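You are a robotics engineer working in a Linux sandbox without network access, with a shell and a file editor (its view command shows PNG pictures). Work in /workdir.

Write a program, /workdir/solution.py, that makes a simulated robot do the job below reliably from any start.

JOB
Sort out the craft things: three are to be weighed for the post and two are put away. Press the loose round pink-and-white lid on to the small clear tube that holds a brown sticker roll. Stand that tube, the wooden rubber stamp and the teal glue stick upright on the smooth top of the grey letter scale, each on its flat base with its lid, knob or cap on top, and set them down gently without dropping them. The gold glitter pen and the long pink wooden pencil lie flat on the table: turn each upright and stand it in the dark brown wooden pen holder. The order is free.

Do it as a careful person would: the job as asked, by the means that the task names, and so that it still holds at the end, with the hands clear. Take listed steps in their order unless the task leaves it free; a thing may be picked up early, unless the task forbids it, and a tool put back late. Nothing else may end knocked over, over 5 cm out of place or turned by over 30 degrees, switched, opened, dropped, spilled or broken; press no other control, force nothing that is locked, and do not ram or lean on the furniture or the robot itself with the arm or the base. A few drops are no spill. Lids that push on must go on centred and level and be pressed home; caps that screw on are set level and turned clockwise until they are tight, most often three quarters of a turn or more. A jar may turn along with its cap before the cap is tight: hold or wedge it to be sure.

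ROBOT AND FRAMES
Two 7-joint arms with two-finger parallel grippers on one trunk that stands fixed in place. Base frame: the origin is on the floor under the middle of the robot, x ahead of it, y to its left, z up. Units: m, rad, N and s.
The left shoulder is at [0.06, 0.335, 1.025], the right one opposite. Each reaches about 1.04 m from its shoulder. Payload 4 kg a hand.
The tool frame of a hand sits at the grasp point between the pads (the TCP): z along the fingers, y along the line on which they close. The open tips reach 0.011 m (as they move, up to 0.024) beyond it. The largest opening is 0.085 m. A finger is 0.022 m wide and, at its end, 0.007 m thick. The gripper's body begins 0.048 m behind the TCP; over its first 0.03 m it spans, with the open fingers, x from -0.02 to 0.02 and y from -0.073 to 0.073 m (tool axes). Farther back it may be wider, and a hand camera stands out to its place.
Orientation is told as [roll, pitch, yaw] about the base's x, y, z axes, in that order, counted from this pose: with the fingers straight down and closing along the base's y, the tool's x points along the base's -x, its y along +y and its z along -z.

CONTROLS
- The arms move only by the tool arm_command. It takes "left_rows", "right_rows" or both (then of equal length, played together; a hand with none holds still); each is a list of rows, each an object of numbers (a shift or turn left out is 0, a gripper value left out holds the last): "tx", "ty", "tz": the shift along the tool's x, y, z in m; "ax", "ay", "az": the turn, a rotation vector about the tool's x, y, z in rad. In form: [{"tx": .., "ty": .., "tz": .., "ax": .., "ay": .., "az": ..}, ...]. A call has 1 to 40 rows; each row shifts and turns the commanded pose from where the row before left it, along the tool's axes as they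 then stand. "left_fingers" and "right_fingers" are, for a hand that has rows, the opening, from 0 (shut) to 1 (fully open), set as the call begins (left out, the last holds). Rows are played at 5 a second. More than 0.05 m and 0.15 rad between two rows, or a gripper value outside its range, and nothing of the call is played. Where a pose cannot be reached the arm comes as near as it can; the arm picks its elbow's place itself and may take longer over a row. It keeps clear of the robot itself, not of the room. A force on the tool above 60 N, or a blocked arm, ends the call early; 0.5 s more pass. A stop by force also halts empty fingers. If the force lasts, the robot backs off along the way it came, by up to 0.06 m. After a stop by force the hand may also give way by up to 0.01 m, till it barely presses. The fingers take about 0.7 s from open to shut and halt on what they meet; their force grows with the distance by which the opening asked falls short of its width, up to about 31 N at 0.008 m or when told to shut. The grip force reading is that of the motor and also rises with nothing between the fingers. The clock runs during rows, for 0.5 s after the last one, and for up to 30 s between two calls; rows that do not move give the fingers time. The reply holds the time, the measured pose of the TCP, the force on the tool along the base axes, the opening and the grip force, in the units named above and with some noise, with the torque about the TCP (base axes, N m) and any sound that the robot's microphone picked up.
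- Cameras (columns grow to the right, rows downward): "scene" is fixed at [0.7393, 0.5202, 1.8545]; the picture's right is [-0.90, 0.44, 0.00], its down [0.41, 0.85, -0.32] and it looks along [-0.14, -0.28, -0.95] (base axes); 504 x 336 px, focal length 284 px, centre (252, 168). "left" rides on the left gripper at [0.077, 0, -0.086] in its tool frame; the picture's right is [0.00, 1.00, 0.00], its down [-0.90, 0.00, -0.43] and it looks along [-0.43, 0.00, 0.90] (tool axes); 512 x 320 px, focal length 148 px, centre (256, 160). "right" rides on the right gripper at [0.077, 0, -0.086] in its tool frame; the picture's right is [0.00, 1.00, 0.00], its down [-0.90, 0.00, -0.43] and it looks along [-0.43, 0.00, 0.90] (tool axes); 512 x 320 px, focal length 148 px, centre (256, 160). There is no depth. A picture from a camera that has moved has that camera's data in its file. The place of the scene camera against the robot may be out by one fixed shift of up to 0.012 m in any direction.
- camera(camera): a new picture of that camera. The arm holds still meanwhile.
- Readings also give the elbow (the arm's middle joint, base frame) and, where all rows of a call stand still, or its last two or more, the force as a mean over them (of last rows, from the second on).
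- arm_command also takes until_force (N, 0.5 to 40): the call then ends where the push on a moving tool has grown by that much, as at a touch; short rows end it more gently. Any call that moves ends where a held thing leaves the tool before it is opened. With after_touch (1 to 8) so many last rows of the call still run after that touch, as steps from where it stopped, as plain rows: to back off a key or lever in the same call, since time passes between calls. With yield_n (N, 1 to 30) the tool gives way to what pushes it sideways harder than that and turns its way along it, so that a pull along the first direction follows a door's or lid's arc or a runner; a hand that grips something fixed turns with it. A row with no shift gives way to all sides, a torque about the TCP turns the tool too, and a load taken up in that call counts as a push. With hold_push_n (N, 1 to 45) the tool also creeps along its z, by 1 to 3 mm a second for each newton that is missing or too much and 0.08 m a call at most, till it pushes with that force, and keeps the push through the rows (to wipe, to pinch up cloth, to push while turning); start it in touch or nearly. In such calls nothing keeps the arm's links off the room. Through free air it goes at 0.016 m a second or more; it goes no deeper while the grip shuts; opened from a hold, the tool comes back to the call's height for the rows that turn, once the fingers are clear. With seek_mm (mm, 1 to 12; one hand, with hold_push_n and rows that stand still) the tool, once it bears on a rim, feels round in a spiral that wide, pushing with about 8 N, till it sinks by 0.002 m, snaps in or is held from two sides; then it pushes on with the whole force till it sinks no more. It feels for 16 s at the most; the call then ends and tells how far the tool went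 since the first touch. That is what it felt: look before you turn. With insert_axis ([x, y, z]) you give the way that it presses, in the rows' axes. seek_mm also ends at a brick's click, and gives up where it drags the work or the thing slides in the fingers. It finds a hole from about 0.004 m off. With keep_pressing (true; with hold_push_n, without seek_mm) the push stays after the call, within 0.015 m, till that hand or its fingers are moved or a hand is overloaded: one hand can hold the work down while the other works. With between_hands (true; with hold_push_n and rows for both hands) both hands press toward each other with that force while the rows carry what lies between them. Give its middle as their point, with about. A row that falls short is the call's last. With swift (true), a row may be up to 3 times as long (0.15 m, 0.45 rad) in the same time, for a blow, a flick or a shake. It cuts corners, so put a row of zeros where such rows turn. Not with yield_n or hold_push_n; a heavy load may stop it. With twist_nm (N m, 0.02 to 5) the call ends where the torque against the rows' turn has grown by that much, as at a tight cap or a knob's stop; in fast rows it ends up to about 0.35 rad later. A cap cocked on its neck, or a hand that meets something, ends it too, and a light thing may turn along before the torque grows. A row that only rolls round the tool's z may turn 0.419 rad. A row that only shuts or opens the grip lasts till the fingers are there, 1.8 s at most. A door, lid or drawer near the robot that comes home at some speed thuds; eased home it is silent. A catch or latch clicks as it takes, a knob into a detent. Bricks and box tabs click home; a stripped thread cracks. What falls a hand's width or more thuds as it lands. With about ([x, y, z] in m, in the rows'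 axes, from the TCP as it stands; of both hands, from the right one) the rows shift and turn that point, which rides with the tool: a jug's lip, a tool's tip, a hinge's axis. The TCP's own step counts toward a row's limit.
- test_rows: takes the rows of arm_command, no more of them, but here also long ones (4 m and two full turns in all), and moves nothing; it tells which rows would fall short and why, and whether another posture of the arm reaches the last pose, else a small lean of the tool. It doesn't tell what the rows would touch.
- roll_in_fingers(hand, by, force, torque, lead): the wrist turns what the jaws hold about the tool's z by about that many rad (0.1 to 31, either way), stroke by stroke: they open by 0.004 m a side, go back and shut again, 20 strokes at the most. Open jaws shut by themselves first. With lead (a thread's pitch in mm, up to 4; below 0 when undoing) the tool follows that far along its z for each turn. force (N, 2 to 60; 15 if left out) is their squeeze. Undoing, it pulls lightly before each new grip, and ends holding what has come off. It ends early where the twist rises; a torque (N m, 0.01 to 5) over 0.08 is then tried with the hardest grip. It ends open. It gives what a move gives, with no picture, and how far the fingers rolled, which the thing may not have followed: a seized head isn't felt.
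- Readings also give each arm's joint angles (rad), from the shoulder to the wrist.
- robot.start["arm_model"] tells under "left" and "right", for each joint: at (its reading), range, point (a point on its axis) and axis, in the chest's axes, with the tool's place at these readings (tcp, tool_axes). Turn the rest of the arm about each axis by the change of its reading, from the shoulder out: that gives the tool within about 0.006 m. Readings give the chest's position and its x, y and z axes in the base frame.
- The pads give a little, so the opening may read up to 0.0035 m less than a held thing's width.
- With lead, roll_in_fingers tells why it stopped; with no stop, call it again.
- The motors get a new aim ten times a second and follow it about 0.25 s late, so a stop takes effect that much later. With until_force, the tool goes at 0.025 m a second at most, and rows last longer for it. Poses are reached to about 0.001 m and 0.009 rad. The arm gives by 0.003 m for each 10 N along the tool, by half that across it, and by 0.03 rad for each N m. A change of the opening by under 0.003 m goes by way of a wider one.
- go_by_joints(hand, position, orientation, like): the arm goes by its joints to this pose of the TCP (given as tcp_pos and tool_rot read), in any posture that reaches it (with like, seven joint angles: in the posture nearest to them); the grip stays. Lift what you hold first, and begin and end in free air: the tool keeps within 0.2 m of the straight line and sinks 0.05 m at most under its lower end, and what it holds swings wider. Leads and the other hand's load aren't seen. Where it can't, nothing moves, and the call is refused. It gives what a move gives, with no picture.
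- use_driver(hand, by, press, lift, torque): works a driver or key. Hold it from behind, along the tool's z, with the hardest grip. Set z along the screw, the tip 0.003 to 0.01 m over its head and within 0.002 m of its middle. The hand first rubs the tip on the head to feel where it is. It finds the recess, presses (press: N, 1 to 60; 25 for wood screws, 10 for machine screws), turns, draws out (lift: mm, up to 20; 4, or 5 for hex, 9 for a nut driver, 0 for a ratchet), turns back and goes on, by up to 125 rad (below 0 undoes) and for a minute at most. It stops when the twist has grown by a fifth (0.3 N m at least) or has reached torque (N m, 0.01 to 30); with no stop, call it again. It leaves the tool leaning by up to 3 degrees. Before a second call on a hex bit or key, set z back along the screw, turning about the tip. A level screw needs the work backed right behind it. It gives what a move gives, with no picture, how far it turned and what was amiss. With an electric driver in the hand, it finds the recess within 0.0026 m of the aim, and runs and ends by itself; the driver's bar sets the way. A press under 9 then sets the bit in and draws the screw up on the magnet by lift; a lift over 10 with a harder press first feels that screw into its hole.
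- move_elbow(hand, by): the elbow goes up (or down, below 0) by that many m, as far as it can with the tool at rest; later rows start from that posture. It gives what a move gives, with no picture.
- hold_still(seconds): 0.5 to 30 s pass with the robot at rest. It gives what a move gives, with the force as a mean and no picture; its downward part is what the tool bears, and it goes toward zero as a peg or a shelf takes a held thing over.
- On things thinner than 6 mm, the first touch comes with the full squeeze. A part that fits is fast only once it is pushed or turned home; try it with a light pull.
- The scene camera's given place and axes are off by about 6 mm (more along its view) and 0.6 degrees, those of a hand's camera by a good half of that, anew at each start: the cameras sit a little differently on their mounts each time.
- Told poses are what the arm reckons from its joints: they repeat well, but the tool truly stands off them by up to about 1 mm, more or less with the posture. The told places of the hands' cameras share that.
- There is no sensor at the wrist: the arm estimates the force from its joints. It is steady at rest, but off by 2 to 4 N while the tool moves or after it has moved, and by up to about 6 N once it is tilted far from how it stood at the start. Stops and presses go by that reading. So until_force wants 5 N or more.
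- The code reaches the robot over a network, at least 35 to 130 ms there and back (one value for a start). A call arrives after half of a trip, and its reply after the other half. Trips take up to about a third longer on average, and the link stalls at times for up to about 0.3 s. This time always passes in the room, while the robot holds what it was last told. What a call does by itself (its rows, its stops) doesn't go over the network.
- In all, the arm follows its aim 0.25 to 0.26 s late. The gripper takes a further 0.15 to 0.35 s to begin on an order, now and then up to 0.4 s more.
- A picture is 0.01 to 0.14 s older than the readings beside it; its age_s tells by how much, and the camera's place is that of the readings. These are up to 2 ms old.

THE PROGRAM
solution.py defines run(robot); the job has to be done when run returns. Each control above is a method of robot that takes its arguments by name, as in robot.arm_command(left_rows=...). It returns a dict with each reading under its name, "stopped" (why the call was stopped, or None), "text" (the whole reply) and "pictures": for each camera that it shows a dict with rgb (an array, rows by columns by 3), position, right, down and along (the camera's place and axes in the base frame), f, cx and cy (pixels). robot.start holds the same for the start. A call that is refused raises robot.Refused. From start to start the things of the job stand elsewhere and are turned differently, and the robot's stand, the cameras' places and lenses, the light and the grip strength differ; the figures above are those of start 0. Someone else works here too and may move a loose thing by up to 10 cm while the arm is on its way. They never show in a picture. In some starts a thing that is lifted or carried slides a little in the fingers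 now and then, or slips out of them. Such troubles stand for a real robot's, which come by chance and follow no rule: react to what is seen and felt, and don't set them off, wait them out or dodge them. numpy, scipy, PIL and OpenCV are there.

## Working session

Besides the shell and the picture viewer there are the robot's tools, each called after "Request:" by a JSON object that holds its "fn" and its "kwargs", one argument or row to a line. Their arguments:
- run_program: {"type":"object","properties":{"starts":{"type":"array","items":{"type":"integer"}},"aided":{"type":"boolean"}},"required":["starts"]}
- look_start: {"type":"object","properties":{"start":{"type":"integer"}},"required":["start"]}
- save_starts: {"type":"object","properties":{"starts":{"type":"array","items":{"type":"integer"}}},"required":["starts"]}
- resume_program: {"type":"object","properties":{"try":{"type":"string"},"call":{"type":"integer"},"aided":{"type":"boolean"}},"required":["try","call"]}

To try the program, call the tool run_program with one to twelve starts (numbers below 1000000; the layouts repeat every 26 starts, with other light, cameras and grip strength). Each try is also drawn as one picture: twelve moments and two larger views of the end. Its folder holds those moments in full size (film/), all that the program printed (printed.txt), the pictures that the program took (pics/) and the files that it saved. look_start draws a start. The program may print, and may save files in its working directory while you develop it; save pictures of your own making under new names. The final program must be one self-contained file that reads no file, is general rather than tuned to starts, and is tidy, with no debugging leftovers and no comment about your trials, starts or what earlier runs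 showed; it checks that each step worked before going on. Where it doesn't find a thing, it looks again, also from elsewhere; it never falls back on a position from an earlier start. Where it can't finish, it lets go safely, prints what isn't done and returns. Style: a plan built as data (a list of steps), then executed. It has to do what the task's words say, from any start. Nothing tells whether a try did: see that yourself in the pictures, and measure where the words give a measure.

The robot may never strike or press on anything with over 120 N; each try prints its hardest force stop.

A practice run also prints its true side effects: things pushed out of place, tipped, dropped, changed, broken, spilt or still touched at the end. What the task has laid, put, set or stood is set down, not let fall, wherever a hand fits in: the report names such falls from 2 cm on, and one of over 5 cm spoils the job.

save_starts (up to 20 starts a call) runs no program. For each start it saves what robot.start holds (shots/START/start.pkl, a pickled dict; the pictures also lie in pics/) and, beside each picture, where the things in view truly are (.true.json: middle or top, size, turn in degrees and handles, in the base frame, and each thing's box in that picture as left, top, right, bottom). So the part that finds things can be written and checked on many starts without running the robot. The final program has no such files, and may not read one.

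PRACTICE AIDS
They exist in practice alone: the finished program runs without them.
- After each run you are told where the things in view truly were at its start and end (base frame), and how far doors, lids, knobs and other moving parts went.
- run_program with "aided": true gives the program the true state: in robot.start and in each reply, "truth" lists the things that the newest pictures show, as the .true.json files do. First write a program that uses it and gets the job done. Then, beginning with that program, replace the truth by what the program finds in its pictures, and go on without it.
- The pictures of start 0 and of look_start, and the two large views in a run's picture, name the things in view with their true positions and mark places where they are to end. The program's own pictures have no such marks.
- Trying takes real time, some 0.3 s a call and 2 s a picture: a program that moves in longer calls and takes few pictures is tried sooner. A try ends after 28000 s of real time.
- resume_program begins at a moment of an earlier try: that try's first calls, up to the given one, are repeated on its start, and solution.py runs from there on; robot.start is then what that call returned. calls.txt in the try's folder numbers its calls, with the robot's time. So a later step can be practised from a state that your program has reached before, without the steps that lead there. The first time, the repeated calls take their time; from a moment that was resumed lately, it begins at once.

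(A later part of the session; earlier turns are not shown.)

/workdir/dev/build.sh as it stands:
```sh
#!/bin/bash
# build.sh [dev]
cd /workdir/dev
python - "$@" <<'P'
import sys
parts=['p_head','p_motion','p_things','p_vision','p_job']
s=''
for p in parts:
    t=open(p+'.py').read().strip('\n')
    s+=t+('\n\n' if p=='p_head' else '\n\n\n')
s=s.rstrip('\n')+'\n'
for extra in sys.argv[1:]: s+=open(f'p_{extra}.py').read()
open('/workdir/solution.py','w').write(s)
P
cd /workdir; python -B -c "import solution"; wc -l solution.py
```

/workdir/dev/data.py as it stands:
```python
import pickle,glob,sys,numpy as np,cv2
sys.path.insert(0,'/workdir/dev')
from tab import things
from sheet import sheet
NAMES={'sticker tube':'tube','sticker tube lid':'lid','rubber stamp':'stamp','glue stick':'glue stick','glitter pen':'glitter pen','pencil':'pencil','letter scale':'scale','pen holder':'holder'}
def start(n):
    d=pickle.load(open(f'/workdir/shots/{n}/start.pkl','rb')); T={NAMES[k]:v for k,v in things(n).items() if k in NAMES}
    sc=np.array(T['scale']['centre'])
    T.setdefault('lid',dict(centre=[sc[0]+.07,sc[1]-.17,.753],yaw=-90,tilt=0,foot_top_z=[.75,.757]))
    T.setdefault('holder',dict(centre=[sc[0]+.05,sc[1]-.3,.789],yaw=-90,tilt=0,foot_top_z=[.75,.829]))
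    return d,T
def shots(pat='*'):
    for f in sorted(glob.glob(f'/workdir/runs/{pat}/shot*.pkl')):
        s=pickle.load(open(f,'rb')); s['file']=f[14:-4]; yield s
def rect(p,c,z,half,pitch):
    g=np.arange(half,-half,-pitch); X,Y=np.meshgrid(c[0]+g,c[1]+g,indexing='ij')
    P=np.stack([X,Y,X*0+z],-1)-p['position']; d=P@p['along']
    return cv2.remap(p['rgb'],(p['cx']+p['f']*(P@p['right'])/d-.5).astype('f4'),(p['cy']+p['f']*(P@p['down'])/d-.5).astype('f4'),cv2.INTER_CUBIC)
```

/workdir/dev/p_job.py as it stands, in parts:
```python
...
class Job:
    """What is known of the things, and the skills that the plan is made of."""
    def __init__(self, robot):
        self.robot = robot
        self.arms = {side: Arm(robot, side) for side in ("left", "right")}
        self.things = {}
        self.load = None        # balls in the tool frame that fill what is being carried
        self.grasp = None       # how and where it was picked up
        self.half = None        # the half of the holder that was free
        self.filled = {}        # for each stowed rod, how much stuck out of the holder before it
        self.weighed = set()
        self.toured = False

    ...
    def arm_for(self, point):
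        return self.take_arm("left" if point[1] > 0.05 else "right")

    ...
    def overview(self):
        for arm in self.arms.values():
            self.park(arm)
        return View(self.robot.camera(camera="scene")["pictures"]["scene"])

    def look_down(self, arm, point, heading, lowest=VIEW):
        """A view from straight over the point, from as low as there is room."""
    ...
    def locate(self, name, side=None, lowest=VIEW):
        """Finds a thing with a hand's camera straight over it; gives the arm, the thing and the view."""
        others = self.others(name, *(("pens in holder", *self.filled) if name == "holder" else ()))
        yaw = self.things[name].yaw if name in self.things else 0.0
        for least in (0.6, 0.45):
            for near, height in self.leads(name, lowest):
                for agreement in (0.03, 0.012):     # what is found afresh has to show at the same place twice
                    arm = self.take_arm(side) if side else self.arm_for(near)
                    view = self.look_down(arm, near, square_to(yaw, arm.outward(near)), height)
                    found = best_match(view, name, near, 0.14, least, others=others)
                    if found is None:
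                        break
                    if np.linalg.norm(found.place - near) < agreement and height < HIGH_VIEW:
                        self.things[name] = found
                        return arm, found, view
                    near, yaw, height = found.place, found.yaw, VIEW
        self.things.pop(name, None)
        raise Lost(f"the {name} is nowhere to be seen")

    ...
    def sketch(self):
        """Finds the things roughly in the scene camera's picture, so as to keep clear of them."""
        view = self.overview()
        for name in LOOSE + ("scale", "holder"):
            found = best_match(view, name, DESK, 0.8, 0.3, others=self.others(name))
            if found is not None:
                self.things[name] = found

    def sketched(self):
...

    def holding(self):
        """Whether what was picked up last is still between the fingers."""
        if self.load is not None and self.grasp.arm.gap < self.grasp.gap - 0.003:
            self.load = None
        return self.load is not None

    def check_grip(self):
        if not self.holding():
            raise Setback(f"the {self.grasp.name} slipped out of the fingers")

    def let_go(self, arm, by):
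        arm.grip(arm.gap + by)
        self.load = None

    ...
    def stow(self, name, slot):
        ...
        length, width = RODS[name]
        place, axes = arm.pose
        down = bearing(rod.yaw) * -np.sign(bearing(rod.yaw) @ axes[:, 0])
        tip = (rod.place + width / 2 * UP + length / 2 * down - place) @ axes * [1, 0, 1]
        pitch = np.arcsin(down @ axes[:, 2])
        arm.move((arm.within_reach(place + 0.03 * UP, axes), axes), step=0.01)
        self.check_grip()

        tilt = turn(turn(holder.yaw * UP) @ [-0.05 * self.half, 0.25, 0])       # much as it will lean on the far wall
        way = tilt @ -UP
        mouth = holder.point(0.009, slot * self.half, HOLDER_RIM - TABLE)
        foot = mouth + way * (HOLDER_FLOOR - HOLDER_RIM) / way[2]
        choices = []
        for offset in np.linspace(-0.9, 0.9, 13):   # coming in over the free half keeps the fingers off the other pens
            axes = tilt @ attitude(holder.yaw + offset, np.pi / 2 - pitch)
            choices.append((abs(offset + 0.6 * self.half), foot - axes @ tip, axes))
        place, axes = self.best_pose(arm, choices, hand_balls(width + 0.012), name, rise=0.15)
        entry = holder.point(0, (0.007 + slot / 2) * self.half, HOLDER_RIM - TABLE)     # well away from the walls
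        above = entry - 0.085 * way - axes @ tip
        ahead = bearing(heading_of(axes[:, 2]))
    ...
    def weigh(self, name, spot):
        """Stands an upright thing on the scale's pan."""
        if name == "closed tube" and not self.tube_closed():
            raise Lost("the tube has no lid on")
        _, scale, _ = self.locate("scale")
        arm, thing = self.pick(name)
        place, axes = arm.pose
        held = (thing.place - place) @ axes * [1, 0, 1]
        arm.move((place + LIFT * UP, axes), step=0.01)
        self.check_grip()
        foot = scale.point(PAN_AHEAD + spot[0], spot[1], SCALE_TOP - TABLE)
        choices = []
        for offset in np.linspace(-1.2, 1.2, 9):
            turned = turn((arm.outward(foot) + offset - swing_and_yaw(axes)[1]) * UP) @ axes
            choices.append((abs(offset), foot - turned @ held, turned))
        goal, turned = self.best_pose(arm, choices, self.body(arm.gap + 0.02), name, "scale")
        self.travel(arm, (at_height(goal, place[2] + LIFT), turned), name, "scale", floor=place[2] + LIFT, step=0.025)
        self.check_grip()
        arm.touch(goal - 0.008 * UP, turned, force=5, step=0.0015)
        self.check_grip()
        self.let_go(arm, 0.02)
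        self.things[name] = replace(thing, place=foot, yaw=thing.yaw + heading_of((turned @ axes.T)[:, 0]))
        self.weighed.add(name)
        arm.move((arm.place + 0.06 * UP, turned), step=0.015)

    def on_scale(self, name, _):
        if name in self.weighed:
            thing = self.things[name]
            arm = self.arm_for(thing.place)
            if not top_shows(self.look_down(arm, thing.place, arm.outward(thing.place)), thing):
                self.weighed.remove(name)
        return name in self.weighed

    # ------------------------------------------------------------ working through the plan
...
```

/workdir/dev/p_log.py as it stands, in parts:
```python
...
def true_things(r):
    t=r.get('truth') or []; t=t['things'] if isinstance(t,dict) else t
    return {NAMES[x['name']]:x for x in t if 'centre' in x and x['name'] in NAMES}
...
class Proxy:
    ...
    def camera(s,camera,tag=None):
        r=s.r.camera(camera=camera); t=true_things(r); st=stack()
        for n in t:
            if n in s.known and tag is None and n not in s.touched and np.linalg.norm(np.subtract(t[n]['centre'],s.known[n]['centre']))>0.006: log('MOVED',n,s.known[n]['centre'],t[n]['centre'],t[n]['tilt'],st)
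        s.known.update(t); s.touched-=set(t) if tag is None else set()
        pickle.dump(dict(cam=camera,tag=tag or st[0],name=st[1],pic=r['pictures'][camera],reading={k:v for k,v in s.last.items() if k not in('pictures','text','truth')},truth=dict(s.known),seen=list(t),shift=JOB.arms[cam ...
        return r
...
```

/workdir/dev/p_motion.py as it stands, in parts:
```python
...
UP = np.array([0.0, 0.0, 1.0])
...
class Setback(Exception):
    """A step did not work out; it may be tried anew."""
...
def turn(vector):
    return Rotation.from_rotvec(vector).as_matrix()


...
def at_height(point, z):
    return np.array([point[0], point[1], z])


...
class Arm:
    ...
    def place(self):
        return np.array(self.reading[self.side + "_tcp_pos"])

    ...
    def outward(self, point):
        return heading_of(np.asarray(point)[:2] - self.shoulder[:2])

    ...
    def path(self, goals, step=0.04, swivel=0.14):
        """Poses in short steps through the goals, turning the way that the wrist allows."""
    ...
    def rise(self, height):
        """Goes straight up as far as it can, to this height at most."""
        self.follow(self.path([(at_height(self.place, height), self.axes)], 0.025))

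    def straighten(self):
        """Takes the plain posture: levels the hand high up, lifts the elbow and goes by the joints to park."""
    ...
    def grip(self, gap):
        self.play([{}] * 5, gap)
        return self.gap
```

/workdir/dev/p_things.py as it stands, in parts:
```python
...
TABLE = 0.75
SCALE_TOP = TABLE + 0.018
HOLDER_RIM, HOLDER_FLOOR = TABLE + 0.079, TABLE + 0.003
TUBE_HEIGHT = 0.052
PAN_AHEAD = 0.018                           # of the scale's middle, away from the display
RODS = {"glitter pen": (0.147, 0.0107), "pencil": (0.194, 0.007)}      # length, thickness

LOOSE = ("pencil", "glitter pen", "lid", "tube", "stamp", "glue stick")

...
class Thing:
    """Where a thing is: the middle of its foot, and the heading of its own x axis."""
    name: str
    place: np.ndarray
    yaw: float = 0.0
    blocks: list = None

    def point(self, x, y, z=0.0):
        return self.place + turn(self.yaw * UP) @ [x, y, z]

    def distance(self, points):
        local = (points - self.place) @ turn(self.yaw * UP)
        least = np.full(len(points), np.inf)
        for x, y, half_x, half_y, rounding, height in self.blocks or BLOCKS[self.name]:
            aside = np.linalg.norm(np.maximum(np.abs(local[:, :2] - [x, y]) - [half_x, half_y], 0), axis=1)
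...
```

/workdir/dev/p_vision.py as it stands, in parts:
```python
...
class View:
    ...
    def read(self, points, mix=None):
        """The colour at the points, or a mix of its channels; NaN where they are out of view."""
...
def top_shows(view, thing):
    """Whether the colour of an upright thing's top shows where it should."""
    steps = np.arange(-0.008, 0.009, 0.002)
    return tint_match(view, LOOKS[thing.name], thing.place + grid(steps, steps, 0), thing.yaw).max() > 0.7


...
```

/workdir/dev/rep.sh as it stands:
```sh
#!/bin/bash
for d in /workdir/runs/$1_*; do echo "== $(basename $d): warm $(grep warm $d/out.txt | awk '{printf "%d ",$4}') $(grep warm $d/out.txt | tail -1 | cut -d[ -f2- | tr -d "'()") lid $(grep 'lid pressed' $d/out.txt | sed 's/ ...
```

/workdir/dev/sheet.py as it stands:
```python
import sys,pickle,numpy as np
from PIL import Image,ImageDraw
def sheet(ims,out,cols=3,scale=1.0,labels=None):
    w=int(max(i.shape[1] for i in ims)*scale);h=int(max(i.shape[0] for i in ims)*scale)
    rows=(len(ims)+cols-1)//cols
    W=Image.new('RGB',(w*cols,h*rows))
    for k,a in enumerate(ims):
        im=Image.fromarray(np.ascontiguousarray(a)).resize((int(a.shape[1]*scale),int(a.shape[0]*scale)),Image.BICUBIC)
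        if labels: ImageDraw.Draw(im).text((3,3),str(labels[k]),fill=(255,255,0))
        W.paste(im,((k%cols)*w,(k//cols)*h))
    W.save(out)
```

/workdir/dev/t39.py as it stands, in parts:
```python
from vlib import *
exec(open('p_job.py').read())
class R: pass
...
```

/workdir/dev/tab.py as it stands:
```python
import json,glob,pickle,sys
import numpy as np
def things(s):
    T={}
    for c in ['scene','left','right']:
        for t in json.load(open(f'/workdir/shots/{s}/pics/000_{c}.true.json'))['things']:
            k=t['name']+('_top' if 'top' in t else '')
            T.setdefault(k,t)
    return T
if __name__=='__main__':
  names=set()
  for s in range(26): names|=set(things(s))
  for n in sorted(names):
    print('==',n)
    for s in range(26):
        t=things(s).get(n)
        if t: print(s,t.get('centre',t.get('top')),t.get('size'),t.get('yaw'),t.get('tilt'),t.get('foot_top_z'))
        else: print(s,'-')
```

```bash
cd /workdir/dev; grep -h MOVED ../runs/*/out.txt | sed 's/.*MOVED //' | awk '{print $1, $NF, $(NF-1), $(NF-2)}' | cut -d' ' -f1 | sort | uniq -c; cp p_job.py p_job.v5; cp p_things.py p_things.v5; python - <<'P'
s=open('p_things.py').read()
old='LOOSE = ("pencil", "glitter pen", "lid", "tube", "stamp", "glue stick")'
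assert old in s
s=s.replace(old,'LOOSE = ("pencil", "glitter pen", "stamp", "lid", "tube", "glue stick")     # the least mistakable first')
old='''    blocks: list = None
'''
assert old in s
s=s.replace(old,old+'    rough: bool = False     # seen only from afar\n')
open('p_things.py','w').write(s)
j=open('p_job.py').read()
old='''        others = self.others(name, *(("pens in holder", *self.filled) if name == "holder" else ()))
'''
new='''        contents = ("pens in holder", *self.filled) if name == "holder" else ()
        others = [thing for thing in self.others(name, *contents) if not thing.rough]
'''
assert old in j
j=j.replace(old,new)
old='''            if found is not None:
                self.things[name] = found
'''
assert j.count(old)==1
j=j.replace(old,'''            if found is not None:
                self.things[name] = replace(found, rough=True)
''')
open('p_job.py','w').write(j)
P
cat > p_drop.py <<'P'


# DEV: lets each thing go once while it is carried
_check=Job.check_grip; COUNT={}; WHEN={}
def _drop(j):
    if not WHEN:
        k=int(round(PROXY.known['stamp']['centre'][0]*1000))%2
        WHEN.update({n:1+k for n in('lid','closed tube','glitter pen','pencil','stamp','glue stick')}); log('DROP AT',1+k)
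    arm,name,*_=j.grasp; COUNT[name]=COUNT.get(name,0)+1
    if COUNT[name]==WHEN[name]:
        arm.grip(arm.gap+0.02)
        if name not in RODS and name!='lid': arm.rise(arm.place[2]+0.06)
        arm.grip(0)
        n='tube' if name=='closed tube' else name
        x=true_things(PROXY.camera(arm.side,'dropped')).get(n); log('DROPPED',name,arm.gap,x and (x['centre'],x['tilt']))
    _check(j)
Job.check_grip=_drop
P
cd /workdir; dev/build.sh log drop
```

```text
     10 charm
     26 glitter
      1 glue
     12 holder
     36 pencil
      2 stamp
1147 solution.py
```

Request:
{"fn": "run_program", "kwargs": {
  "starts": [66,62],
  "aided": true
}}

```text
start 66: the program ran to its end; ended at 902 s after 523 calls; force stops 0; side effects: pen charm was pushed out of place; picture: runs/041_start66/film.png
truly, at the start (base frame, m): sticker tube middle [0.65, -0.12, 0.776], turned -90.0 degrees; rubber stamp middle [0.784, 0.379, 0.789], turned -147.0 degrees; letter scale pan top [0.698, 0.05, 0.768], turned -90.0 degrees; glue stick middle [0.619, 0.173, 0.798], turned -158.0 degrees; glitter pen middle [0.692, -0.387, 0.756], turned 54.0 degrees; pen holder top [0.73, -0.25, 0.753], turned -90.0 degrees; pencil middle [0.573, 0.455, 0.754], turned -90.0 degrees; sticker roll middle [0.65, -0.12, 0.776], turned -90.0 degrees; book charm pen middle [0.738, -0.26, 0.828], turned -160.0 degrees; gel pen middle [0.74, -0.283, 0.824], turned 170.0 degrees; pen holder middle [0.73, -0.25, 0.789], turned -90.0 degrees; letter scale tare button middle [0.594, -0.005, 0.769], slid to -0.0 (shut 0.0, open 0.002); letter scale middle [0.68, 0.05, 0.759], turned -90.0 degrees; sticker tube lid middle [0.75, -0.12, 0.753], turned -90.0 degrees; bear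 sticky note pack middle [0.876, -0.23, 0.752], turned -90.0 degrees
truly, at the end (base frame, m): sticker tube middle [0.698, 0.009, 0.794], turned -85.0 degrees; rubber stamp middle [0.726, 0.073, 0.807], turned -160.0 degrees; letter scale pan top [0.698, 0.05, 0.768], turned -90.0 degrees; glue stick middle [0.661, 0.081, 0.816], turned -159.0 degrees; glitter pen middle [0.737, -0.202, 0.815], turned -112.0 degrees; pen holder top [0.731, -0.224, 0.753], turned -89.0 degrees; pencil middle [0.748, -0.234, 0.848], turned -156.0 degrees
truly, parts that move: letter scale tare button slides from 0 (shut) to 2 (open) mm: -0 at the start, -0 to -0 on the way, -0 at the end; stapler arm turns from 0 (shut) to 9 (open) degrees: -0 at the start, -0 to -0 on the way, -0 at the end; pen button slides from 0 (shut) to 4 (open) mm: -0 at the start, -0 to -0 on the way, -0 at the end; print key slides from 0 (shut) to 2 (open) mm: -0 at the start, -0 to -0 on the way, -0 at the end

start 62: the program ran to its end; ended at 1754 s after 1034 calls; force stops 0; side effects: none; picture: runs/041_start62/film.png
truly, at the start (base frame, m): sticker tube middle [0.65, -0.17, 0.776], turned -90.0 degrees; rubber stamp middle [0.691, 0.235, 0.789], turned 28.0 degrees; letter scale pan top [0.698, 0.0, 0.768], turned -90.0 degrees; glue stick middle [0.783, 0.287, 0.798], turned 172.0 degrees; glitter pen middle [0.603, -0.292, 0.756], turned 67.0 degrees; pen holder top [0.73, -0.3, 0.753], turned -90.0 degrees; pencil middle [0.72, 0.479, 0.754], turned -99.0 degrees; sticker roll middle [0.65, -0.17, 0.776], turned -90.0 degrees; letter scale tare button middle [0.594, -0.055, 0.769], slid to -0.0 (shut 0.0, open 0.002); book charm pen middle [0.738, -0.31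, 0.828], turned -160.0 degrees; gel pen middle [0.74, -0.333, 0.824], turned 170.0 degrees; pen holder middle [0.73, -0.3, 0.789], turned -90.0 degrees; letter scale middle [0.68, 0.0, 0.759], turned -90.0 degrees; sticker tube lid middle [0.75, -0.17, 0.753], turned -90.0 degrees
truly, at the end (base frame, m): sticker tube middle [0.65, -0.17, 0.776], turned -90.0 degrees; rubber stamp middle [0.727, 0.018, 0.807], turned 6.0 degrees; letter scale pan top [0.698, 0.0, 0.768], turned -90.0 degrees; glue stick middle [0.66, 0.029, 0.816], turned 154.0 degrees; glitter pen middle [0.739, -0.273, 0.821], turned -167.0 degrees; pen holder top [0.73, -0.3, 0.753], turned -90.0 degrees; pencil middle [0.748, -0.308, 0.844], turned 145.0 degrees
truly, parts that move: letter scale tare button slides from 0 (shut) to 2 (open) mm: -0 at the start, -0 to -0 on the way, -0 at the end; stapler arm turns from 0 (shut) to 9 (open) degrees: -0 at the start, -0 to -0 on the way, -0 at the end; print key slides from 0 (shut) to 2 (open) mm: -0 at the start, -0 to -0 on the way, -0 at the end; printer power key slides from 0 (shut) to 2 (open) mm: -0 at the start, -0 to -0 on the way, -0 at the end; pen button slides from 0 (shut) to 4 (open) mm: -0 at the start, -0 to -0 on the way, -0 at the end
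```

```bash
cd /workdir; dev/build.sh; dev/rep.sh 041 60 | grep -v unseen | cut -c1-200
```

```text
1043 solution.py
== 041_start62: warm 0 0 0 0 0 0 0 0 0 510 519  gli, [9, 27, 32], 104, -167.0, pen, [18, -8, 55], 68, 145.0, cha, [8, -23, 39], 74, 165.0] lid 
 102.9 #20 DROP AT 2
 110.9 #22 DROPPED lid 0.0 ([0.65, -0.17, 0.807], 0)
 110.9 #23 SLID lid check gap 0.0 [-2.7 -1.9 40.4] [0.65, -0.17, 0.807] tilt 0 off tube [ 0.  0. 31.]
press the lid on to the tube: the lid slipped out of the fingers
press the lid on to the tube: the tube is nowhere to be seen
stand the tube on the scale: the tube has no lid on
 266.8 #69 HEARD ['heard: thud'] ('grip<stow', 'glitter pen')
 269.0 #70 DROPPED glitter pen 0.0 ([0.75, -0.19, 0.756], 168)
 269.0 #71 SLID glitter pen check gap 0.0 [-258.4  -86.3  -34.1] [0.75, -0.19, 0.756] tilt 168
stand the glitter pen in the holder: the glitter pen slipped out of the fingers
stand the glitter pen in the holder: the glitter pen is nowhere to be seen
 505.5 #121 HEARD ['heard: thud'] ('grip<stow', 'pencil')
 507.7 #122 DROPPED pencil 0.0 ([0.8, -0.398, 0.756], 30)
 507.7 #123 SLID pencil check gap 0.0 [-309.    -4.9  159.9] [0.8, -0.398, 0.756] tilt 30
stand the pencil in the holder: the pencil slipped out of the fingers
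 619.6 #138 MOVED pencil [0.73, -0.262, 0.846] [0.747, -0.308, 0.844] 68 ('locate<pick', 'pencil')
 619.6 #138 MOVED charm [0.738, -0.31, 0.828] [0.738, -0.323, 0.828] 75 ('locate<pick', 'pencil')
stand the pencil in the holder: the pencil is nowhere to be seen
 795.7 #180 DROPPED stamp 0.0 ([0.727, 0.018, 0.807], 0)
 795.7 #181 SLID stamp check gap 0.0 [-42.3   1.9  95.3] [0.727, 0.018, 0.807] tilt 0
stand the stamp on the scale: the stamp slipped out of the fingers
stand the stamp on the scale: the stamp is nowhere to be seen
 985.6 #229 DROPPED glue stick 0.0 ([0.66, 0.029, 0.816], 0)
 985.6 #230 SLID glue stick check gap 0.0 [-41.4   0.5  91.4] [0.66, 0.029, 0.816] tilt 0
stand the glue stick on the scale: the glue stick slipped out of the fingers
stand the glue stick on the scale: the glue stick is nowhere to be seen
1160.9 #285 MOVED pencil [0.747, -0.308, 0.844] [0.748, -0.301, 0.845] 70 ('locate<close_tube', 'tube')
press the lid on to the tube: the tube is nowhere to be seen
stand the tube on the scale: the tube has no lid on
1300.0 #331 MOVED pencil [0.748, -0.3, 0.845] [0.748, -0.308, 0.844] 68 ('locate<pick', 'glitter pen')
1310.7 #336 BADLOC glitter pen right [ 73.2 141.1] 173.6
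stand the glitter pen in the holder: the fingers did not close on the glitter pen
1349.8 #342 BADLOC glitter pen right [ 1.6 -9. ] 0.2
stand the pencil in the holder: the pencil is nowhere to be seen
stand the stamp on the scale: the stamp is nowhere to be seen
stand the glue stick on the scale: the glue stick is nowhere to be seen
Not done: press the lid on to the tube; stand the tube on the scale; stand the pencil in the holder; stand the stamp on the scale; stand the glue stick on the scale
== 041_start66: warm 6 0 0 0 755 711 729 151 159 154 123 117 129  gli, [6, 22, 26], 90, -112.0, pen, [17, -10, 59], 103, -156.0, cha, [-5, 15, 26], 65, -98.0] lid  [ 0.  0. 29.] 
  12.1 #1 sketch ['lid']
 125.3 #30 DROP AT 1
 130.0 #31 DROPPED lid 0.0 ([0.75, -0.119, 0.753], 0)
 130.0 #32 SLID lid check gap 0.0 [-4.1 -0.2 41.6] [0.75, -0.119, 0.753] tilt 0 off tube [100.   1. -23.]
press the lid on to the tube: the lid slipped out of the fingers
 190.6 #44 DROPPED closed tube 0.0 ([0.652, -0.12, 0.776], 0)
 190.6 #45 SLID closed tube check gap 0.0 [-53.6   1.   84. ] [0.652, -0.12, 0.776] tilt 0
stand the tube on the scale: the closed tube slipped out of the fingers
 229.3 #55 MOVED glitter pen [0.692, -0.387, 0.756] [0.645, -0.41, 0.756] 0 ('pick<stow', 'glitter pen')
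stand the glitter pen in the holder: the glitter pen is no longer under the hand
 258.4 #62 DROPPED glitter pen 0.0 ([0.645, -0.412, 0.756], 0)
 258.4 #63 SLID glitter pen check gap 0.0 [-39.1  -1.3  47.1] [0.645, -0.412, 0.756] tilt 0
stand the glitter pen in the holder: the glitter pen slipped out of the fingers
 321.3 #70 MOVED charm [0.739, -0.259, 0.828] [0.737, -0.247, 0.826] 78 ('locate', 'holder')
 346.3 #76 DROPPED pencil 0.0 ([0.571, 0.456, 0.753], 30)
 346.3 #77 SLID pencil check gap 0.0 [-67.6  -2.3  50.3] [0.571, 0.456, 0.753] tilt 30
stand the pencil in the holder: the pencil slipped out of the fingers
 394.3 #84 SLID pencil check gap 0.0067 [-64.6   0.2   2.2] [0.734, -0.221, 0.858] tilt 88
 411.8 #84 MOVED glitter pen [0.748, -0.229, 0.814] [0.736, -0.229, 0.813] 102 ('locate', 'holder')
 411.8 #84 MOVED charm [0.738, -0.236, 0.819] [0.725, -0.236, 0.816] 70 ('locate', 'holder')
 411.8 #84 MOVED holder [0.738, -0.25, 0.792] [0.731, -0.25, 0.789] 0 ('locate', 'holder')
stand the pencil in the holder: the pencil is nowhere to be seen
 645.8 #138 DROPPED stamp 0.0 ([0.784, 0.378, 0.789], 0)
 645.8 #139 SLID stamp check gap 0.0 [-50.    0.6 110. ] [0.784, 0.378, 0.789] tilt 0
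stand the stamp on the scale: the stamp slipped out of the fingers
 701.3 #152 DROPPED glue stick 0.0 ([0.619, 0.173, 0.798], 0)
 701.3 #153 SLID glue stick check gap 0.0 [-47.8   0.2 107. ] [0.619, 0.173, 0.798] tilt 0
stand the glue stick on the scale: the glue stick slipped out of the fingers
stand the pencil in the holder: the pencil is nowhere to be seen
Not done: stand the pencil in the holder
```

```bash
cd /workdir; sed -n '/ 229.3 /,/ 411.8 /p' runs/041_start66/out.txt | cut -c1-190; export OMP_NUM_THREADS=1; cd dev; python - <<'P'
from data import *
ims=[]
for n in (64,66,67,68,69,70,82,83):
    s=pickle.load(open(f'/workdir/runs/041_start66/shot{n:03d}.pkl','rb'))
    im=np.ascontiguousarray(s['pic']['rgb'][40:300,116:396,::-1]); im=cv2.convertScaleAbs(im,alpha=1.6)
    cv2.putText(im,f"{n} {s['tag']}",(3,14),0,0.45,(0,255,255),1); ims.append(im)
cv2.imwrite('v.png',np.vstack([np.hstack(ims[:4]),np.hstack(ims[4:])]))
P
```

```text
 229.3 #55 MOVED glitter pen [0.692, -0.387, 0.756] [0.645, -0.41, 0.756] 0 ('pick<stow', 'glitter pen')
stand the glitter pen in the holder: the glitter pen is no longer under the hand
 235.9 #57 loc holder right [1.4 1.3] -0.4
 235.9 #57 warm 0 [('cha', [8, -10, 39], 74, -160.0)]
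 241.6 #59 loc glitter pen right [-0.   1.5] 0.4
 252.6 #61 held glitter pen gripped gap 0.0105 [-41.3  -0.2  18.2] [0.645, -0.41, 0.756] tilt 0
 258.4 #62 DROPPED glitter pen 0.0 ([0.645, -0.412, 0.756], 0)
 258.4 #63 SLID glitter pen check gap 0.0 [-39.1  -1.3  47.1] [0.645, -0.412, 0.756] tilt 0
stand the glitter pen in the holder: the glitter pen slipped out of the fingers
 264.8 #64 loc holder right [1.4 1.4] -0.1
 264.8 #64 warm 0 [('cha', [8, -10, 39], 74, -160.0)]
 267.9 #65 loc glitter pen right [1.2 1.1] 0.5
 278.7 #67 held glitter pen gripped gap 0.0107 [-41.8  -0.2  18.2] [0.646, -0.412, 0.756] tilt 1
 280.3 #68 held glitter pen check gap 0.0105 [-41.4  -0.8  18.3] [0.646, -0.413, 0.785] tilt 0
 291.5 #69 held glitter pen check gap 0.0105 [-40.9   1.2  18.5] [0.768, -0.221, 0.98] tilt 84
 300.3 #70 held glitter pen check gap 0.0105 [-41.4   0.7  19.2] [0.74, -0.222, 0.823] tilt 84
 321.3 #70 MOVED charm [0.739, -0.259, 0.828] [0.737, -0.247, 0.826] 78 ('locate', 'holder')
 321.3 #71 loc holder right [1.5 1.5] -0.8
 321.3 #71 warm 755 [('gli', [8, 30, 32], 84, -160.0), ('cha', [7, 3, 37], 78, -137.0)]
 322.8 #72 loc holder right [1.8 1.4] -0.8
 322.8 #72 warm 711 [('gli', [8, 30, 32], 84, -160.0), ('cha', [7, 3, 37], 78, -137.0)]
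 329.4 #73 loc pencil left [ 0.3 -1.6] 1.0
 340.7 #75 held pencil gripped gap 0.0067 [-68.5   0.1  20. ] [0.574, 0.455, 0.754] tilt 1
 346.3 #76 DROPPED pencil 0.0 ([0.571, 0.456, 0.753], 30)
 346.3 #77 SLID pencil check gap 0.0 [-67.6  -2.3  50.3] [0.571, 0.456, 0.753] tilt 30
stand the pencil in the holder: the pencil slipped out of the fingers
 355.4 #78 loc holder right [1.4 1.1] -0.8
 355.4 #78 warm 729 [('gli', [8, 30, 32], 84, -160.0), ('cha', [7, 3, 37], 78, -137.0)]
 362.0 #79 loc pencil left [ 0.1 -1.6] 0.6
 371.8 #81 held pencil gripped gap 0.0075 [-67.8   0.2  20.3] [0.571, 0.456, 0.754] tilt 30
 373.4 #82 held pencil check gap 0.0075 [-67.4   0.3  20.6] [0.571, 0.456, 0.784] tilt 30
 384.6 #83 held pencil check gap 0.0075 [-67.5   0.3  20.5] [0.777, -0.227, 1.008] tilt 89
 394.3 #84 SLID pencil check gap 0.0067 [-64.6   0.2   2.2] [0.734, -0.221, 0.858] tilt 88
 411.8 #84 MOVED glitter pen [0.748, -0.229, 0.814] [0.736, -0.229, 0.813] 102 ('locate', 'holder')
```

View /workdir/dev/v.png

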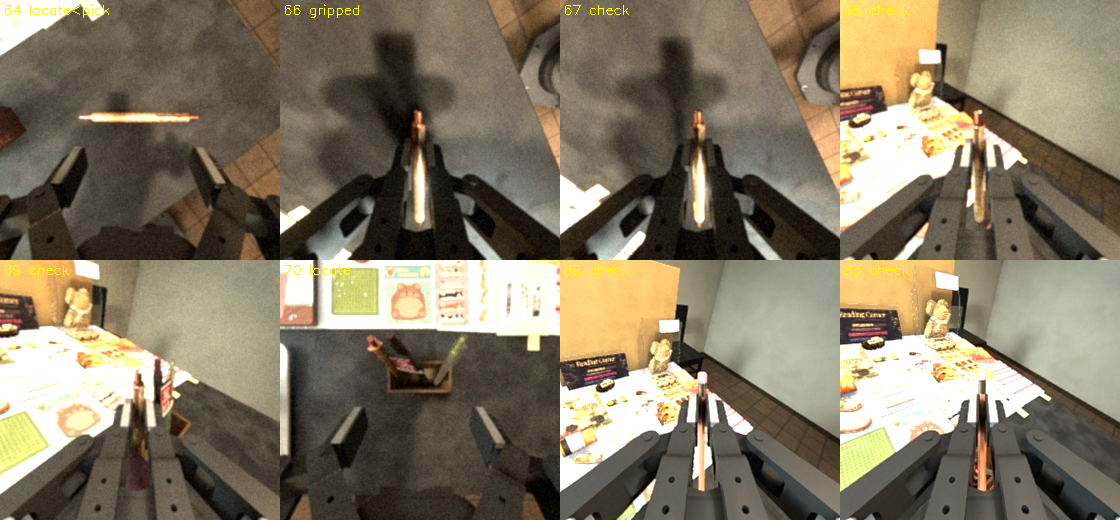

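```bash
cd /workdir; awk '$2>278 && $2<323' runs/041_start66/calls.txt | tr '\n' ';'; echo; cd dev; python - <<'P'
from data import *
from scipy.spatial.transform import Rotation as R
for n in (63,68,69,70):
    s=pickle.load(open(f'/workdir/runs/041_start66/shot{n:03d}.pkl','rb'))
    r=s['reading']; print(n,r['right_tcp_pos'],r['right_tool_rot'],r['right_joint angles'],s['seen'])
    for k in('charm','glitter pen','holder'): x=s['truth'][k]; print('   ',k,x['centre'],x['tilt'],x['yaw'])
print(s['truth']['charm'])
s=pickle.load(open(f'/workdir/runs/041_start66/shot069.pkl','rb'))
a=cv2.resize(s['pic']['rgb'][110:260,206:346,::-1],None,fx=4,fy=4,interpolation=cv2.INTER_CUBIC)
ims=[a]
for n in (63,70):
    s=pickle.load(open(f'/workdir/runs/041_start66/shot{n:03d}.pkl','rb'))
    ims.append(cv2.convertScaleAbs(cv2.resize(s['pic']['rgb'][90:190,206:306,::-1],None,fx=6,fy=6,interpolation=cv2.INTER_CUBIC),alpha=1.8)[:,60:540])
cv2.imwrite('v.png',np.hstack(ims))
P
ls /workdir/runs/041_start66/film
```

```text
171 278.7 s arm_command;172 278.8 s camera;173 280.3 s arm_command;174 280.4 s camera;175 289.1 s arm_command;176 291.5 s arm_command;177 291.6 s camera;178 293.3 s arm_command;179 300.3 s arm_command;180 300.4 s camera;181 302.5 s arm_command;182 304.5 s arm_command;183 306.1 s arm_command;184 310.6 s arm_command;185 312.3 s move_elbow;186 317.9 s go_by_joints;187 321.3 s arm_command;188 321.4 s camera;189 322.8 s arm_command;190 322.9 s camera;
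63 [0.6929, -0.2484, 0.8996] [0.0, 0.44, 3.133] [0.089, 0.648, -0.117, 1.545, 0.286, 0.536, -0.391] ['tube', 'stamp', 'glue stick', 'glitter pen', 'pencil', 'charm', 'holder', 'lid']
    charm [0.738, -0.26, 0.828] 74 -160.0
    glitter pen [0.645, -0.412, 0.756] 0 54.0
    holder [0.73, -0.25, 0.789] 0 -90.0
68 [0.7679, -0.2035, 1.0214] [1.108, 1.312, -2.932] [0.689, 1.08, 0.169, 1.052, -1.772, -1.391, 1.264] ['tube', 'stamp', 'glue stick', 'glitter pen', 'pencil', 'charm', 'holder', 'lid']
    charm [0.738, -0.26, 0.828] 74 -160.0
    glitter pen [0.768, -0.221, 0.98] 84 -168.0
    holder [0.73, -0.25, 0.789] 0 -90.0
69 [0.7391, -0.2043, 0.8651] [1.106, 1.314, -2.934] [0.724, 1.307, 0.178, 1.117, -1.777, -1.372, 0.974] ['tube', 'stamp', 'glue stick', 'glitter pen', 'pencil', 'charm', 'holder', 'lid']
    charm [0.739, -0.259, 0.828] 73 -161.0
    glitter pen [0.74, -0.222, 0.823] 84 -168.0
    holder [0.731, -0.25, 0.79] 1 -90.0
70 [0.6917, -0.2486, 0.8972] [0.005, 0.441, 3.141] [0.119, 0.646, -0.07, 1.555, 0.241, 0.518, -0.353] ['tube', 'stamp', 'glue stick', 'glitter pen', 'pencil', 'charm', 'holder', 'lid']
    charm [0.737, -0.247, 0.826] 78 -137.0
    glitter pen [0.738, -0.22, 0.821] 84 -160.0
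    holder [0.73, -0.25, 0.789] 0 -90.0
{'name': 'book charm pen', 'centre': [0.737, -0.247, 0.826], 'size': [0.152, 0.024, 0.015], 'yaw': -137.0, 'tilt': 78, 'foot_top_z': [0.75, 0.902]}
00_0s.png
01_43s.png
02_83s.png
03_119s.png
04_171s.png
05_242s.png
06_304s.png
07_418s.png
08_550s.png
09_685s.png
10_795s.png
11_902s.png
```

View /workdir/dev/v.png

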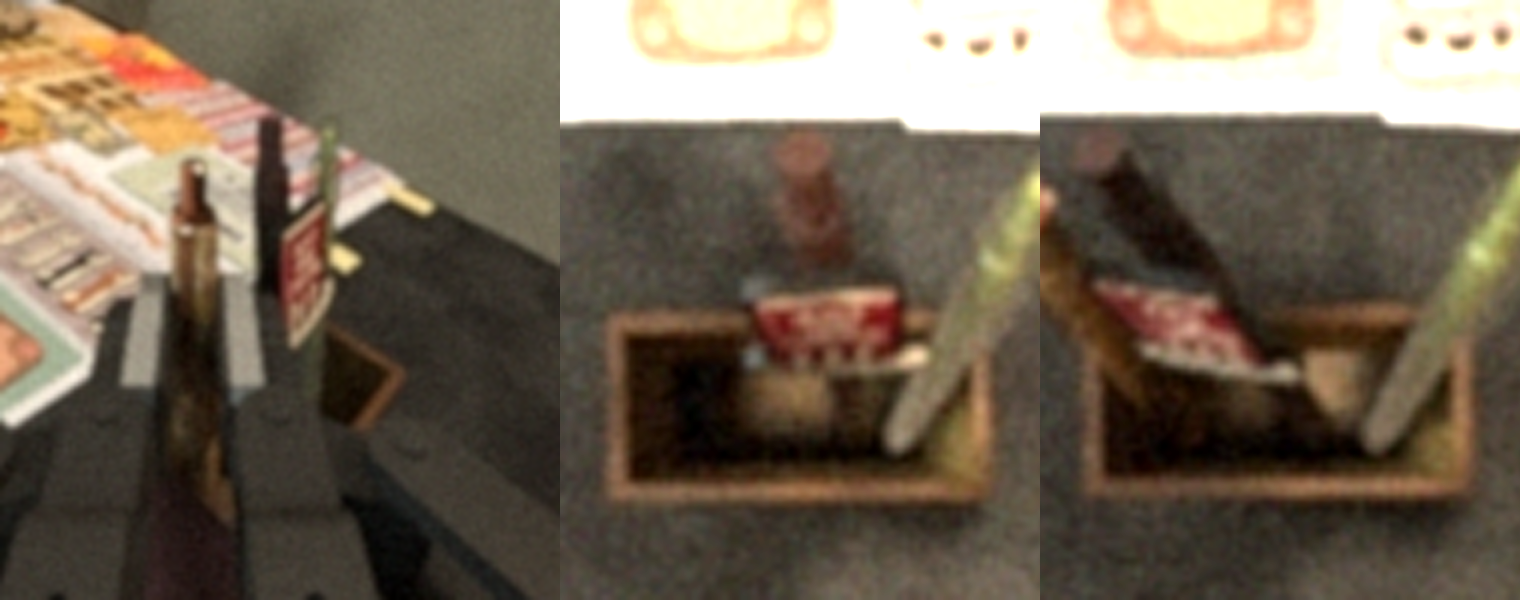

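```bash
cd /workdir/dev; export OMP_NUM_THREADS=1; cat > t46.py <<'P'
from data import *
import os
for d in sorted(glob.glob(f'/workdir/runs/{sys.argv[1]}_start*')):
    fs=sorted(glob.glob(d+'/shot*.pkl'))
    if not fs: continue
    S=[pickle.load(open(f,'rb')) for f in fs]
    if 'holder' not in S[-1]['truth']: continue
    line=[]; h0=None
    for i,s in enumerate(S):
        T=s['truth']
        if 'holder' not in T: continue
        if h0 is None: h0=np.array(T['holder']['centre'])
        n=s['name']
        if s['tag']=='check' and n in('pencil','glitter pen') and 0.81<T[n]['centre'][2]<0.87 and np.hypot(*(np.array(T[n]['centre'])-h0)[:2])<0.05:
            mm=lambda x:((np.array(x['centre'])-h0)*1000).round().astype(int).tolist()
            A=S[min(i+1,len(S)-1)]['truth']
            line.append(f"{n[:3]} {mm(T[n])} h{mm(T['holder'])}{T['holder']['yaw']+90:.0f} -> {mm(A[n])} h{mm(A['holder'])[:2]}{A['holder']['yaw']+90:.0f} c{mm(A['charm'])[1]}")
    if line: print(os.path.basename(d)[:3]+os.path.basename(d)[9:],' | '.join(line).replace(', ',','))
P
python t46.py '03[3-9]'; python t46.py 041
```

```text
03516 gli [4,28,32] h[-1,0,0]1 -> [5,29,32] h[-1,0]1 c-9 | pen [9,18,59] h[-2,0,0]2 -> [16,17,57] h[-2,0]2 c-8
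03522 gli [6,29,33] h[0,0,0]0 -> [7,29,32] h[0,0]0 c-9 | pen [16,15,61] h[0,0,0]0 -> [17,15,58] h[0,0]0 c-9
03530 gli [5,28,35] h[-1,0,0]1 -> [6,28,32] h[-1,0]1 c-9 | pen [13,16,60] h[-1,0,0]1 -> [17,16,57] h[-1,0]1 c-9
03540 gli [6,29,36] h[0,0,0]0 -> [7,29,32] h[0,0]0 c-9 | pen [15,17,62] h[0,0,0]0 -> [17,17,58] h[0,0]0 c-9
03542 gli [4,28,32] h[-1,0,0]1 -> [6,29,32] h[-1,0]1 c-9 | pen [10,15,60] h[-1,0,0]1 -> [16,15,57] h[-1,0]1 c-9
03545 gli [8,26,43] h[0,0,0]0 -> [10,27,40] h[0,0]0 c-10 | pen [16,15,59] h[0,0,0]0 -> [18,16,57] h[0,0]0 c-9
03851 gli [5,25,32] h[-1,0,0]1 -> [6,25,32] h[-1,0]1 c-9 | pen [14,14,61] h[-1,0,0]1 -> [17,13,57] h[-1,0]1 c-9
03854 gli [4,27,34] h[-1,0,0]2 -> [5,27,31] h[-1,0]2 c-8 | pen [11,17,62] h[-1,0,0]2 -> [16,18,57] h[-1,0]2 c-8
03859 gli [7,27,32] h[0,0,0]0 -> [7,27,32] h[0,0]0 c-9 | pen [16,16,61] h[0,0,0]0 -> [18,17,57] h[0,0]0 c-9
04162 pen [12,17,64] h[0,0,0]0 -> [0,38,57] h[0,0]0 c-10 | gli [9,27,40] h[0,0,0]0 -> [9,27,32] h[0,0]0 c-23
04166 gli [10,28,34] h[1,0,1]0 -> [8,30,32] h[0,0]0 c3 | pen [4,29,69] h[8,0,3]-1 -> [-126,-6,-36] h[1,0]-1 c14 | pen [19,15,60] h[1,26,1]1 -> [18,16,59] h[1,26]1 c41
```

```bash
cd /workdir/dev; python - <<'P'
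s=open('p_things.py').read()
old='''TUBE_HEIGHT = 0.052
'''
new='''HOLDER_ROOM = 0.0125                        # from its middle to a long wall, less some play
TUBE_HEIGHT = 0.052
'''
assert old in s; s=s.replace(old,new)
old='''PAN_AHEAD = 0.018                           # of the scale's middle, away from the display
'''
new=old+'''PAN_RADIUS = 0.055                          # within this a thing stands wholly on the smooth top
'''
assert old in s; s=s.replace(old,new)
open('p_things.py','w').write(s)

j=open('p_job.py').read()
def rep(old,new):
    global j
    assert j.count(old)==1,old
    j=j.replace(old,new)
rep('''        tilt = turn(turn(holder.yaw * UP) @ [-0.05 * self.half, 0.25, 0])       # much as it will lean on the far wall
        way = tilt @ -UP
        mouth = holder.point(0.009, slot * self.half, HOLDER_RIM - TABLE)
''','''        play = HOLDER_ROOM - width / 2          # it goes in aslant, much as it will lean on the far wall
        tilt = turn(turn(holder.yaw * UP) @ [-0.05 * self.half, 2 * play / (HOLDER_RIM - HOLDER_FLOOR), 0])
        way = tilt @ -UP
        mouth = holder.point(play, slot * self.half, HOLDER_RIM - TABLE)
''')
rep('''        """Whether what was picked up last is still between the fingers."""
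        if self.load is not None and self.grasp.arm.gap < self.grasp.gap - 0.003:
            self.load = None
''','''        """Whether what was picked up last is still between the fingers; if not, it is looked for under them."""
        if self.load is not None and self.grasp.arm.gap < self.grasp.gap - 0.003:
            arm, name, *_ = self.grasp
            self.things[name].place = at_height(arm.place + arm.axes @ self.load[:, :3].mean(0), TABLE)
            self.load = None
''')
rep('''        self.weighed = set()
''','')
rep('''        self.weighed.add(name)
''','')
rep('''        if name in self.weighed:
            thing = self.things[name]
            arm = self.arm_for(thing.place)
            if not top_shows(self.look_down(arm, thing.place, arm.outward(thing.place)), thing):
                self.weighed.remove(name)
        return name in self.weighed
''','''        thing, scale = self.things.get(name), self.things.get("scale")
        if not (thing and scale) or np.linalg.norm((thing.place - scale.point(PAN_AHEAD, 0))[:2]) > PAN_RADIUS:
            return False
        thing.place[2] = SCALE_TOP
        arm = self.arm_for(thing.place)
        stands = top_shows(self.look_down(arm, thing.place, arm.outward(thing.place)), thing)
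        if not stands:
            thing.place[2] = TABLE
        return stands
''')
rep('''        for arm in self.arms.values():
            if arm.contorted:
                arm.straighten()
        if self.holding():
''','''        self.holding()
        for arm in self.arms.values():
            if arm.contorted:
                arm.straighten()
        if self.holding():
''')
open('p_job.py','w').write(j)
P
grep -n "def recover" -A 18 p_job.py
```

```text
234:    def recover(self):
235-        """Straightens the arms, sets down what is still held where it was taken from, and lifts the hands clear."""
236-        self.holding()
237-        for arm in self.arms.values():
238-            if arm.contorted:
239-                arm.straighten()
240-        if self.holding():
241-            arm, name, (place, axes), _ = self.grasp
242-            self.travel(arm, (place + 0.025 * UP, axes), name, floor=place[2] + LIFT, step=0.025)
243-            arm.touch(place, axes, force=5)
244-            self.let_go(arm, 0.02)
245-        for arm in self.arms.values():
246-            if arm.place[2] < SAFE_HEIGHT - 0.02:
247-                arm.rise(SAFE_HEIGHT)
248-
249-    # ------------------------------------------------------------ skills
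250-
251-    def stow(self, name, slot):
252-        """Turns a pen or pencil upright and stands it in the holder, beside the pens that lean in it."""
```

```bash
cd /workdir/dev; python - <<'P'
s=open('p_things.py').read()
s=s.replace("rough: bool = False     # seen only from afar","rough: bool = False     # not yet seen there from close by")
open('p_things.py','w').write(s)
j=open('p_job.py').read()
def rep(old,new):
    global j
    assert j.count(old)==1,old
    j=j.replace(old,new)
a=j.index('    def holding(self):'); b=j.index('    def let_go(')
j=j[:a]+'''    def feel_load(self):
        """Notes whether what is carried has left the fingers; it is then expected under them."""
        if self.load is not None and self.grasp.arm.gap < self.grasp.gap - 0.003:
            arm, name, *_ = self.grasp
            under = at_height(arm.place + arm.axes @ self.load[:, :3].mean(0), TABLE)
            self.things[name] = replace(self.things[name], place=under, rough=True)
            self.load = None

    def check_grip(self):
        self.feel_load()
        if self.load is None:
            raise Setback(f"the {self.grasp.name} slipped out of the fingers")

'''+j[b:]
rep('''        self.holding()
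''','''        self.feel_load()
''')
rep('''        if self.holding():
''','''        if self.load is not None:
''')
assert 'holding' not in j and 'weighed' not in j
open('p_job.py','w').write(j)
d=open('p_drop.py').read()
d=d.replace("WHEN.update({n:1+k for n in('lid','closed tube','glitter pen','pencil','stamp','glue stick')})","WHEN.update({'lid':1,'closed tube':2-k,'glitter pen':k,'pencil':1-k,'stamp':1+k,'glue stick':2-k})")
open('p_drop.py','w').write(d)
P
cd /workdir; dev/build.sh log drop
```

```text
1155 solution.py
```

Request:
{"fn": "run_program", "kwargs": {
  "starts": [66,62],
  "aided": true
}}

```text
start 66: the program ran to its end; ended at 484 s after 277 calls; force stops 0; side effects: none; picture: runs/042_start66/film.png
truly, at the start (base frame, m): sticker tube middle [0.65, -0.12, 0.776], turned -90.0 degrees; rubber stamp middle [0.784, 0.379, 0.789], turned -147.0 degrees; letter scale pan top [0.698, 0.05, 0.768], turned -90.0 degrees; glue stick middle [0.619, 0.173, 0.798], turned -158.0 degrees; glitter pen middle [0.692, -0.387, 0.756], turned 54.0 degrees; pen holder top [0.73, -0.25, 0.753], turned -90.0 degrees; pencil middle [0.573, 0.455, 0.754], turned -90.0 degrees; sticker roll middle [0.65, -0.12, 0.776], turned -90.0 degrees; book charm pen middle [0.738, -0.26, 0.828], turned -160.0 degrees; gel pen middle [0.74, -0.283, 0.824], turned 170.0 degrees; pen holder middle [0.73, -0.25, 0.789], turned -90.0 degrees; letter scale tare button middle [0.594, -0.005, 0.769], slid to -0.0 (shut 0.0, open 0.002); letter scale middle [0.68, 0.05, 0.759], turned -90.0 degrees; sticker tube lid middle [0.75, -0.12, 0.753], turned -90.0 degrees; bear sticky note pack middle [0.876, -0.23, 0.752], turned -90.0 degrees
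truly, at the end (base frame, m): sticker tube middle [0.696, 0.007, 0.794], turned -83.0 degrees; rubber stamp middle [0.726, 0.072, 0.807], turned -161.0 degrees; letter scale pan top [0.698, 0.05, 0.768], turned -90.0 degrees; glue stick middle [0.66, 0.08, 0.816], turned -166.0 degrees; glitter pen middle [0.738, -0.22, 0.821], turned -152.0 degrees; pen holder top [0.73, -0.25, 0.753], turned -90.0 degrees; pencil middle [0.748, -0.232, 0.847], turned -167.0 degrees
truly, parts that move: letter scale tare button slides from 0 (shut) to 2 (open) mm: -0 at the start, -0 to -0 on the way, -0 at the end; stapler arm turns from 0 (shut) to 9 (open) degrees: -0 at the start, -0 to -0 on the way, -0 at the end; pen button slides from 0 (shut) to 4 (open) mm: -0 at the start, -0 to -0 on the way, -0 at the end

start 62: the program ran to its end; ended at 464 s after 272 calls; force stops 0; side effects: none; picture: runs/042_start62/film.png
truly, at the start (base frame, m): sticker tube middle [0.65, -0.17, 0.776], turned -90.0 degrees; rubber stamp middle [0.691, 0.235, 0.789], turned 28.0 degrees; letter scale pan top [0.698, 0.0, 0.768], turned -90.0 degrees; glue stick middle [0.783, 0.287, 0.798], turned 172.0 degrees; glitter pen middle [0.603, -0.292, 0.756], turned 67.0 degrees; pen holder top [0.73, -0.3, 0.753], turned -90.0 degrees; pencil middle [0.72, 0.479, 0.754], turned -99.0 degrees; sticker roll middle [0.65, -0.17, 0.776], turned -90.0 degrees; letter scale tare button middle [0.594, -0.055, 0.769], slid to -0.0 (shut 0.0, open 0.002); book charm pen middle [0.738, -0.31, 0.828], turned -160.0 degrees; gel pen middle [0.74, -0.333, 0.824], turned 170.0 degrees; pen holder middle [0.73, -0.3, 0.789], turned -90.0 degrees; letter scale middle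 [0.68, 0.0, 0.759], turned -90.0 degrees; sticker tube lid middle [0.75, -0.17, 0.753], turned -90.0 degrees
truly, at the end (base frame, m): sticker tube middle [0.7, -0.042, 0.794], turned -82.0 degrees; rubber stamp middle [0.727, 0.02, 0.807], turned 11.0 degrees; letter scale pan top [0.698, 0.0, 0.768], turned -90.0 degrees; glue stick middle [0.662, 0.028, 0.816], turned 160.0 degrees; glitter pen middle [0.738, -0.27, 0.82], turned -151.0 degrees; pen holder top [0.73, -0.3, 0.753], turned -90.0 degrees; pencil middle [0.747, -0.283, 0.847], turned 14.0 degrees
truly, parts that move: letter scale tare button slides from 0 (shut) to 2 (open) mm: -0 at the start, -0 to -0 on the way, -0 at the end; stapler arm turns from 0 (shut) to 9 (open) degrees: -0 at the start, -0 to -0 on the way, -0 at the end; pen button slides from 0 (shut) to 4 (open) mm: -0 at the start, -0 to -0 on the way, -0 at the end
```

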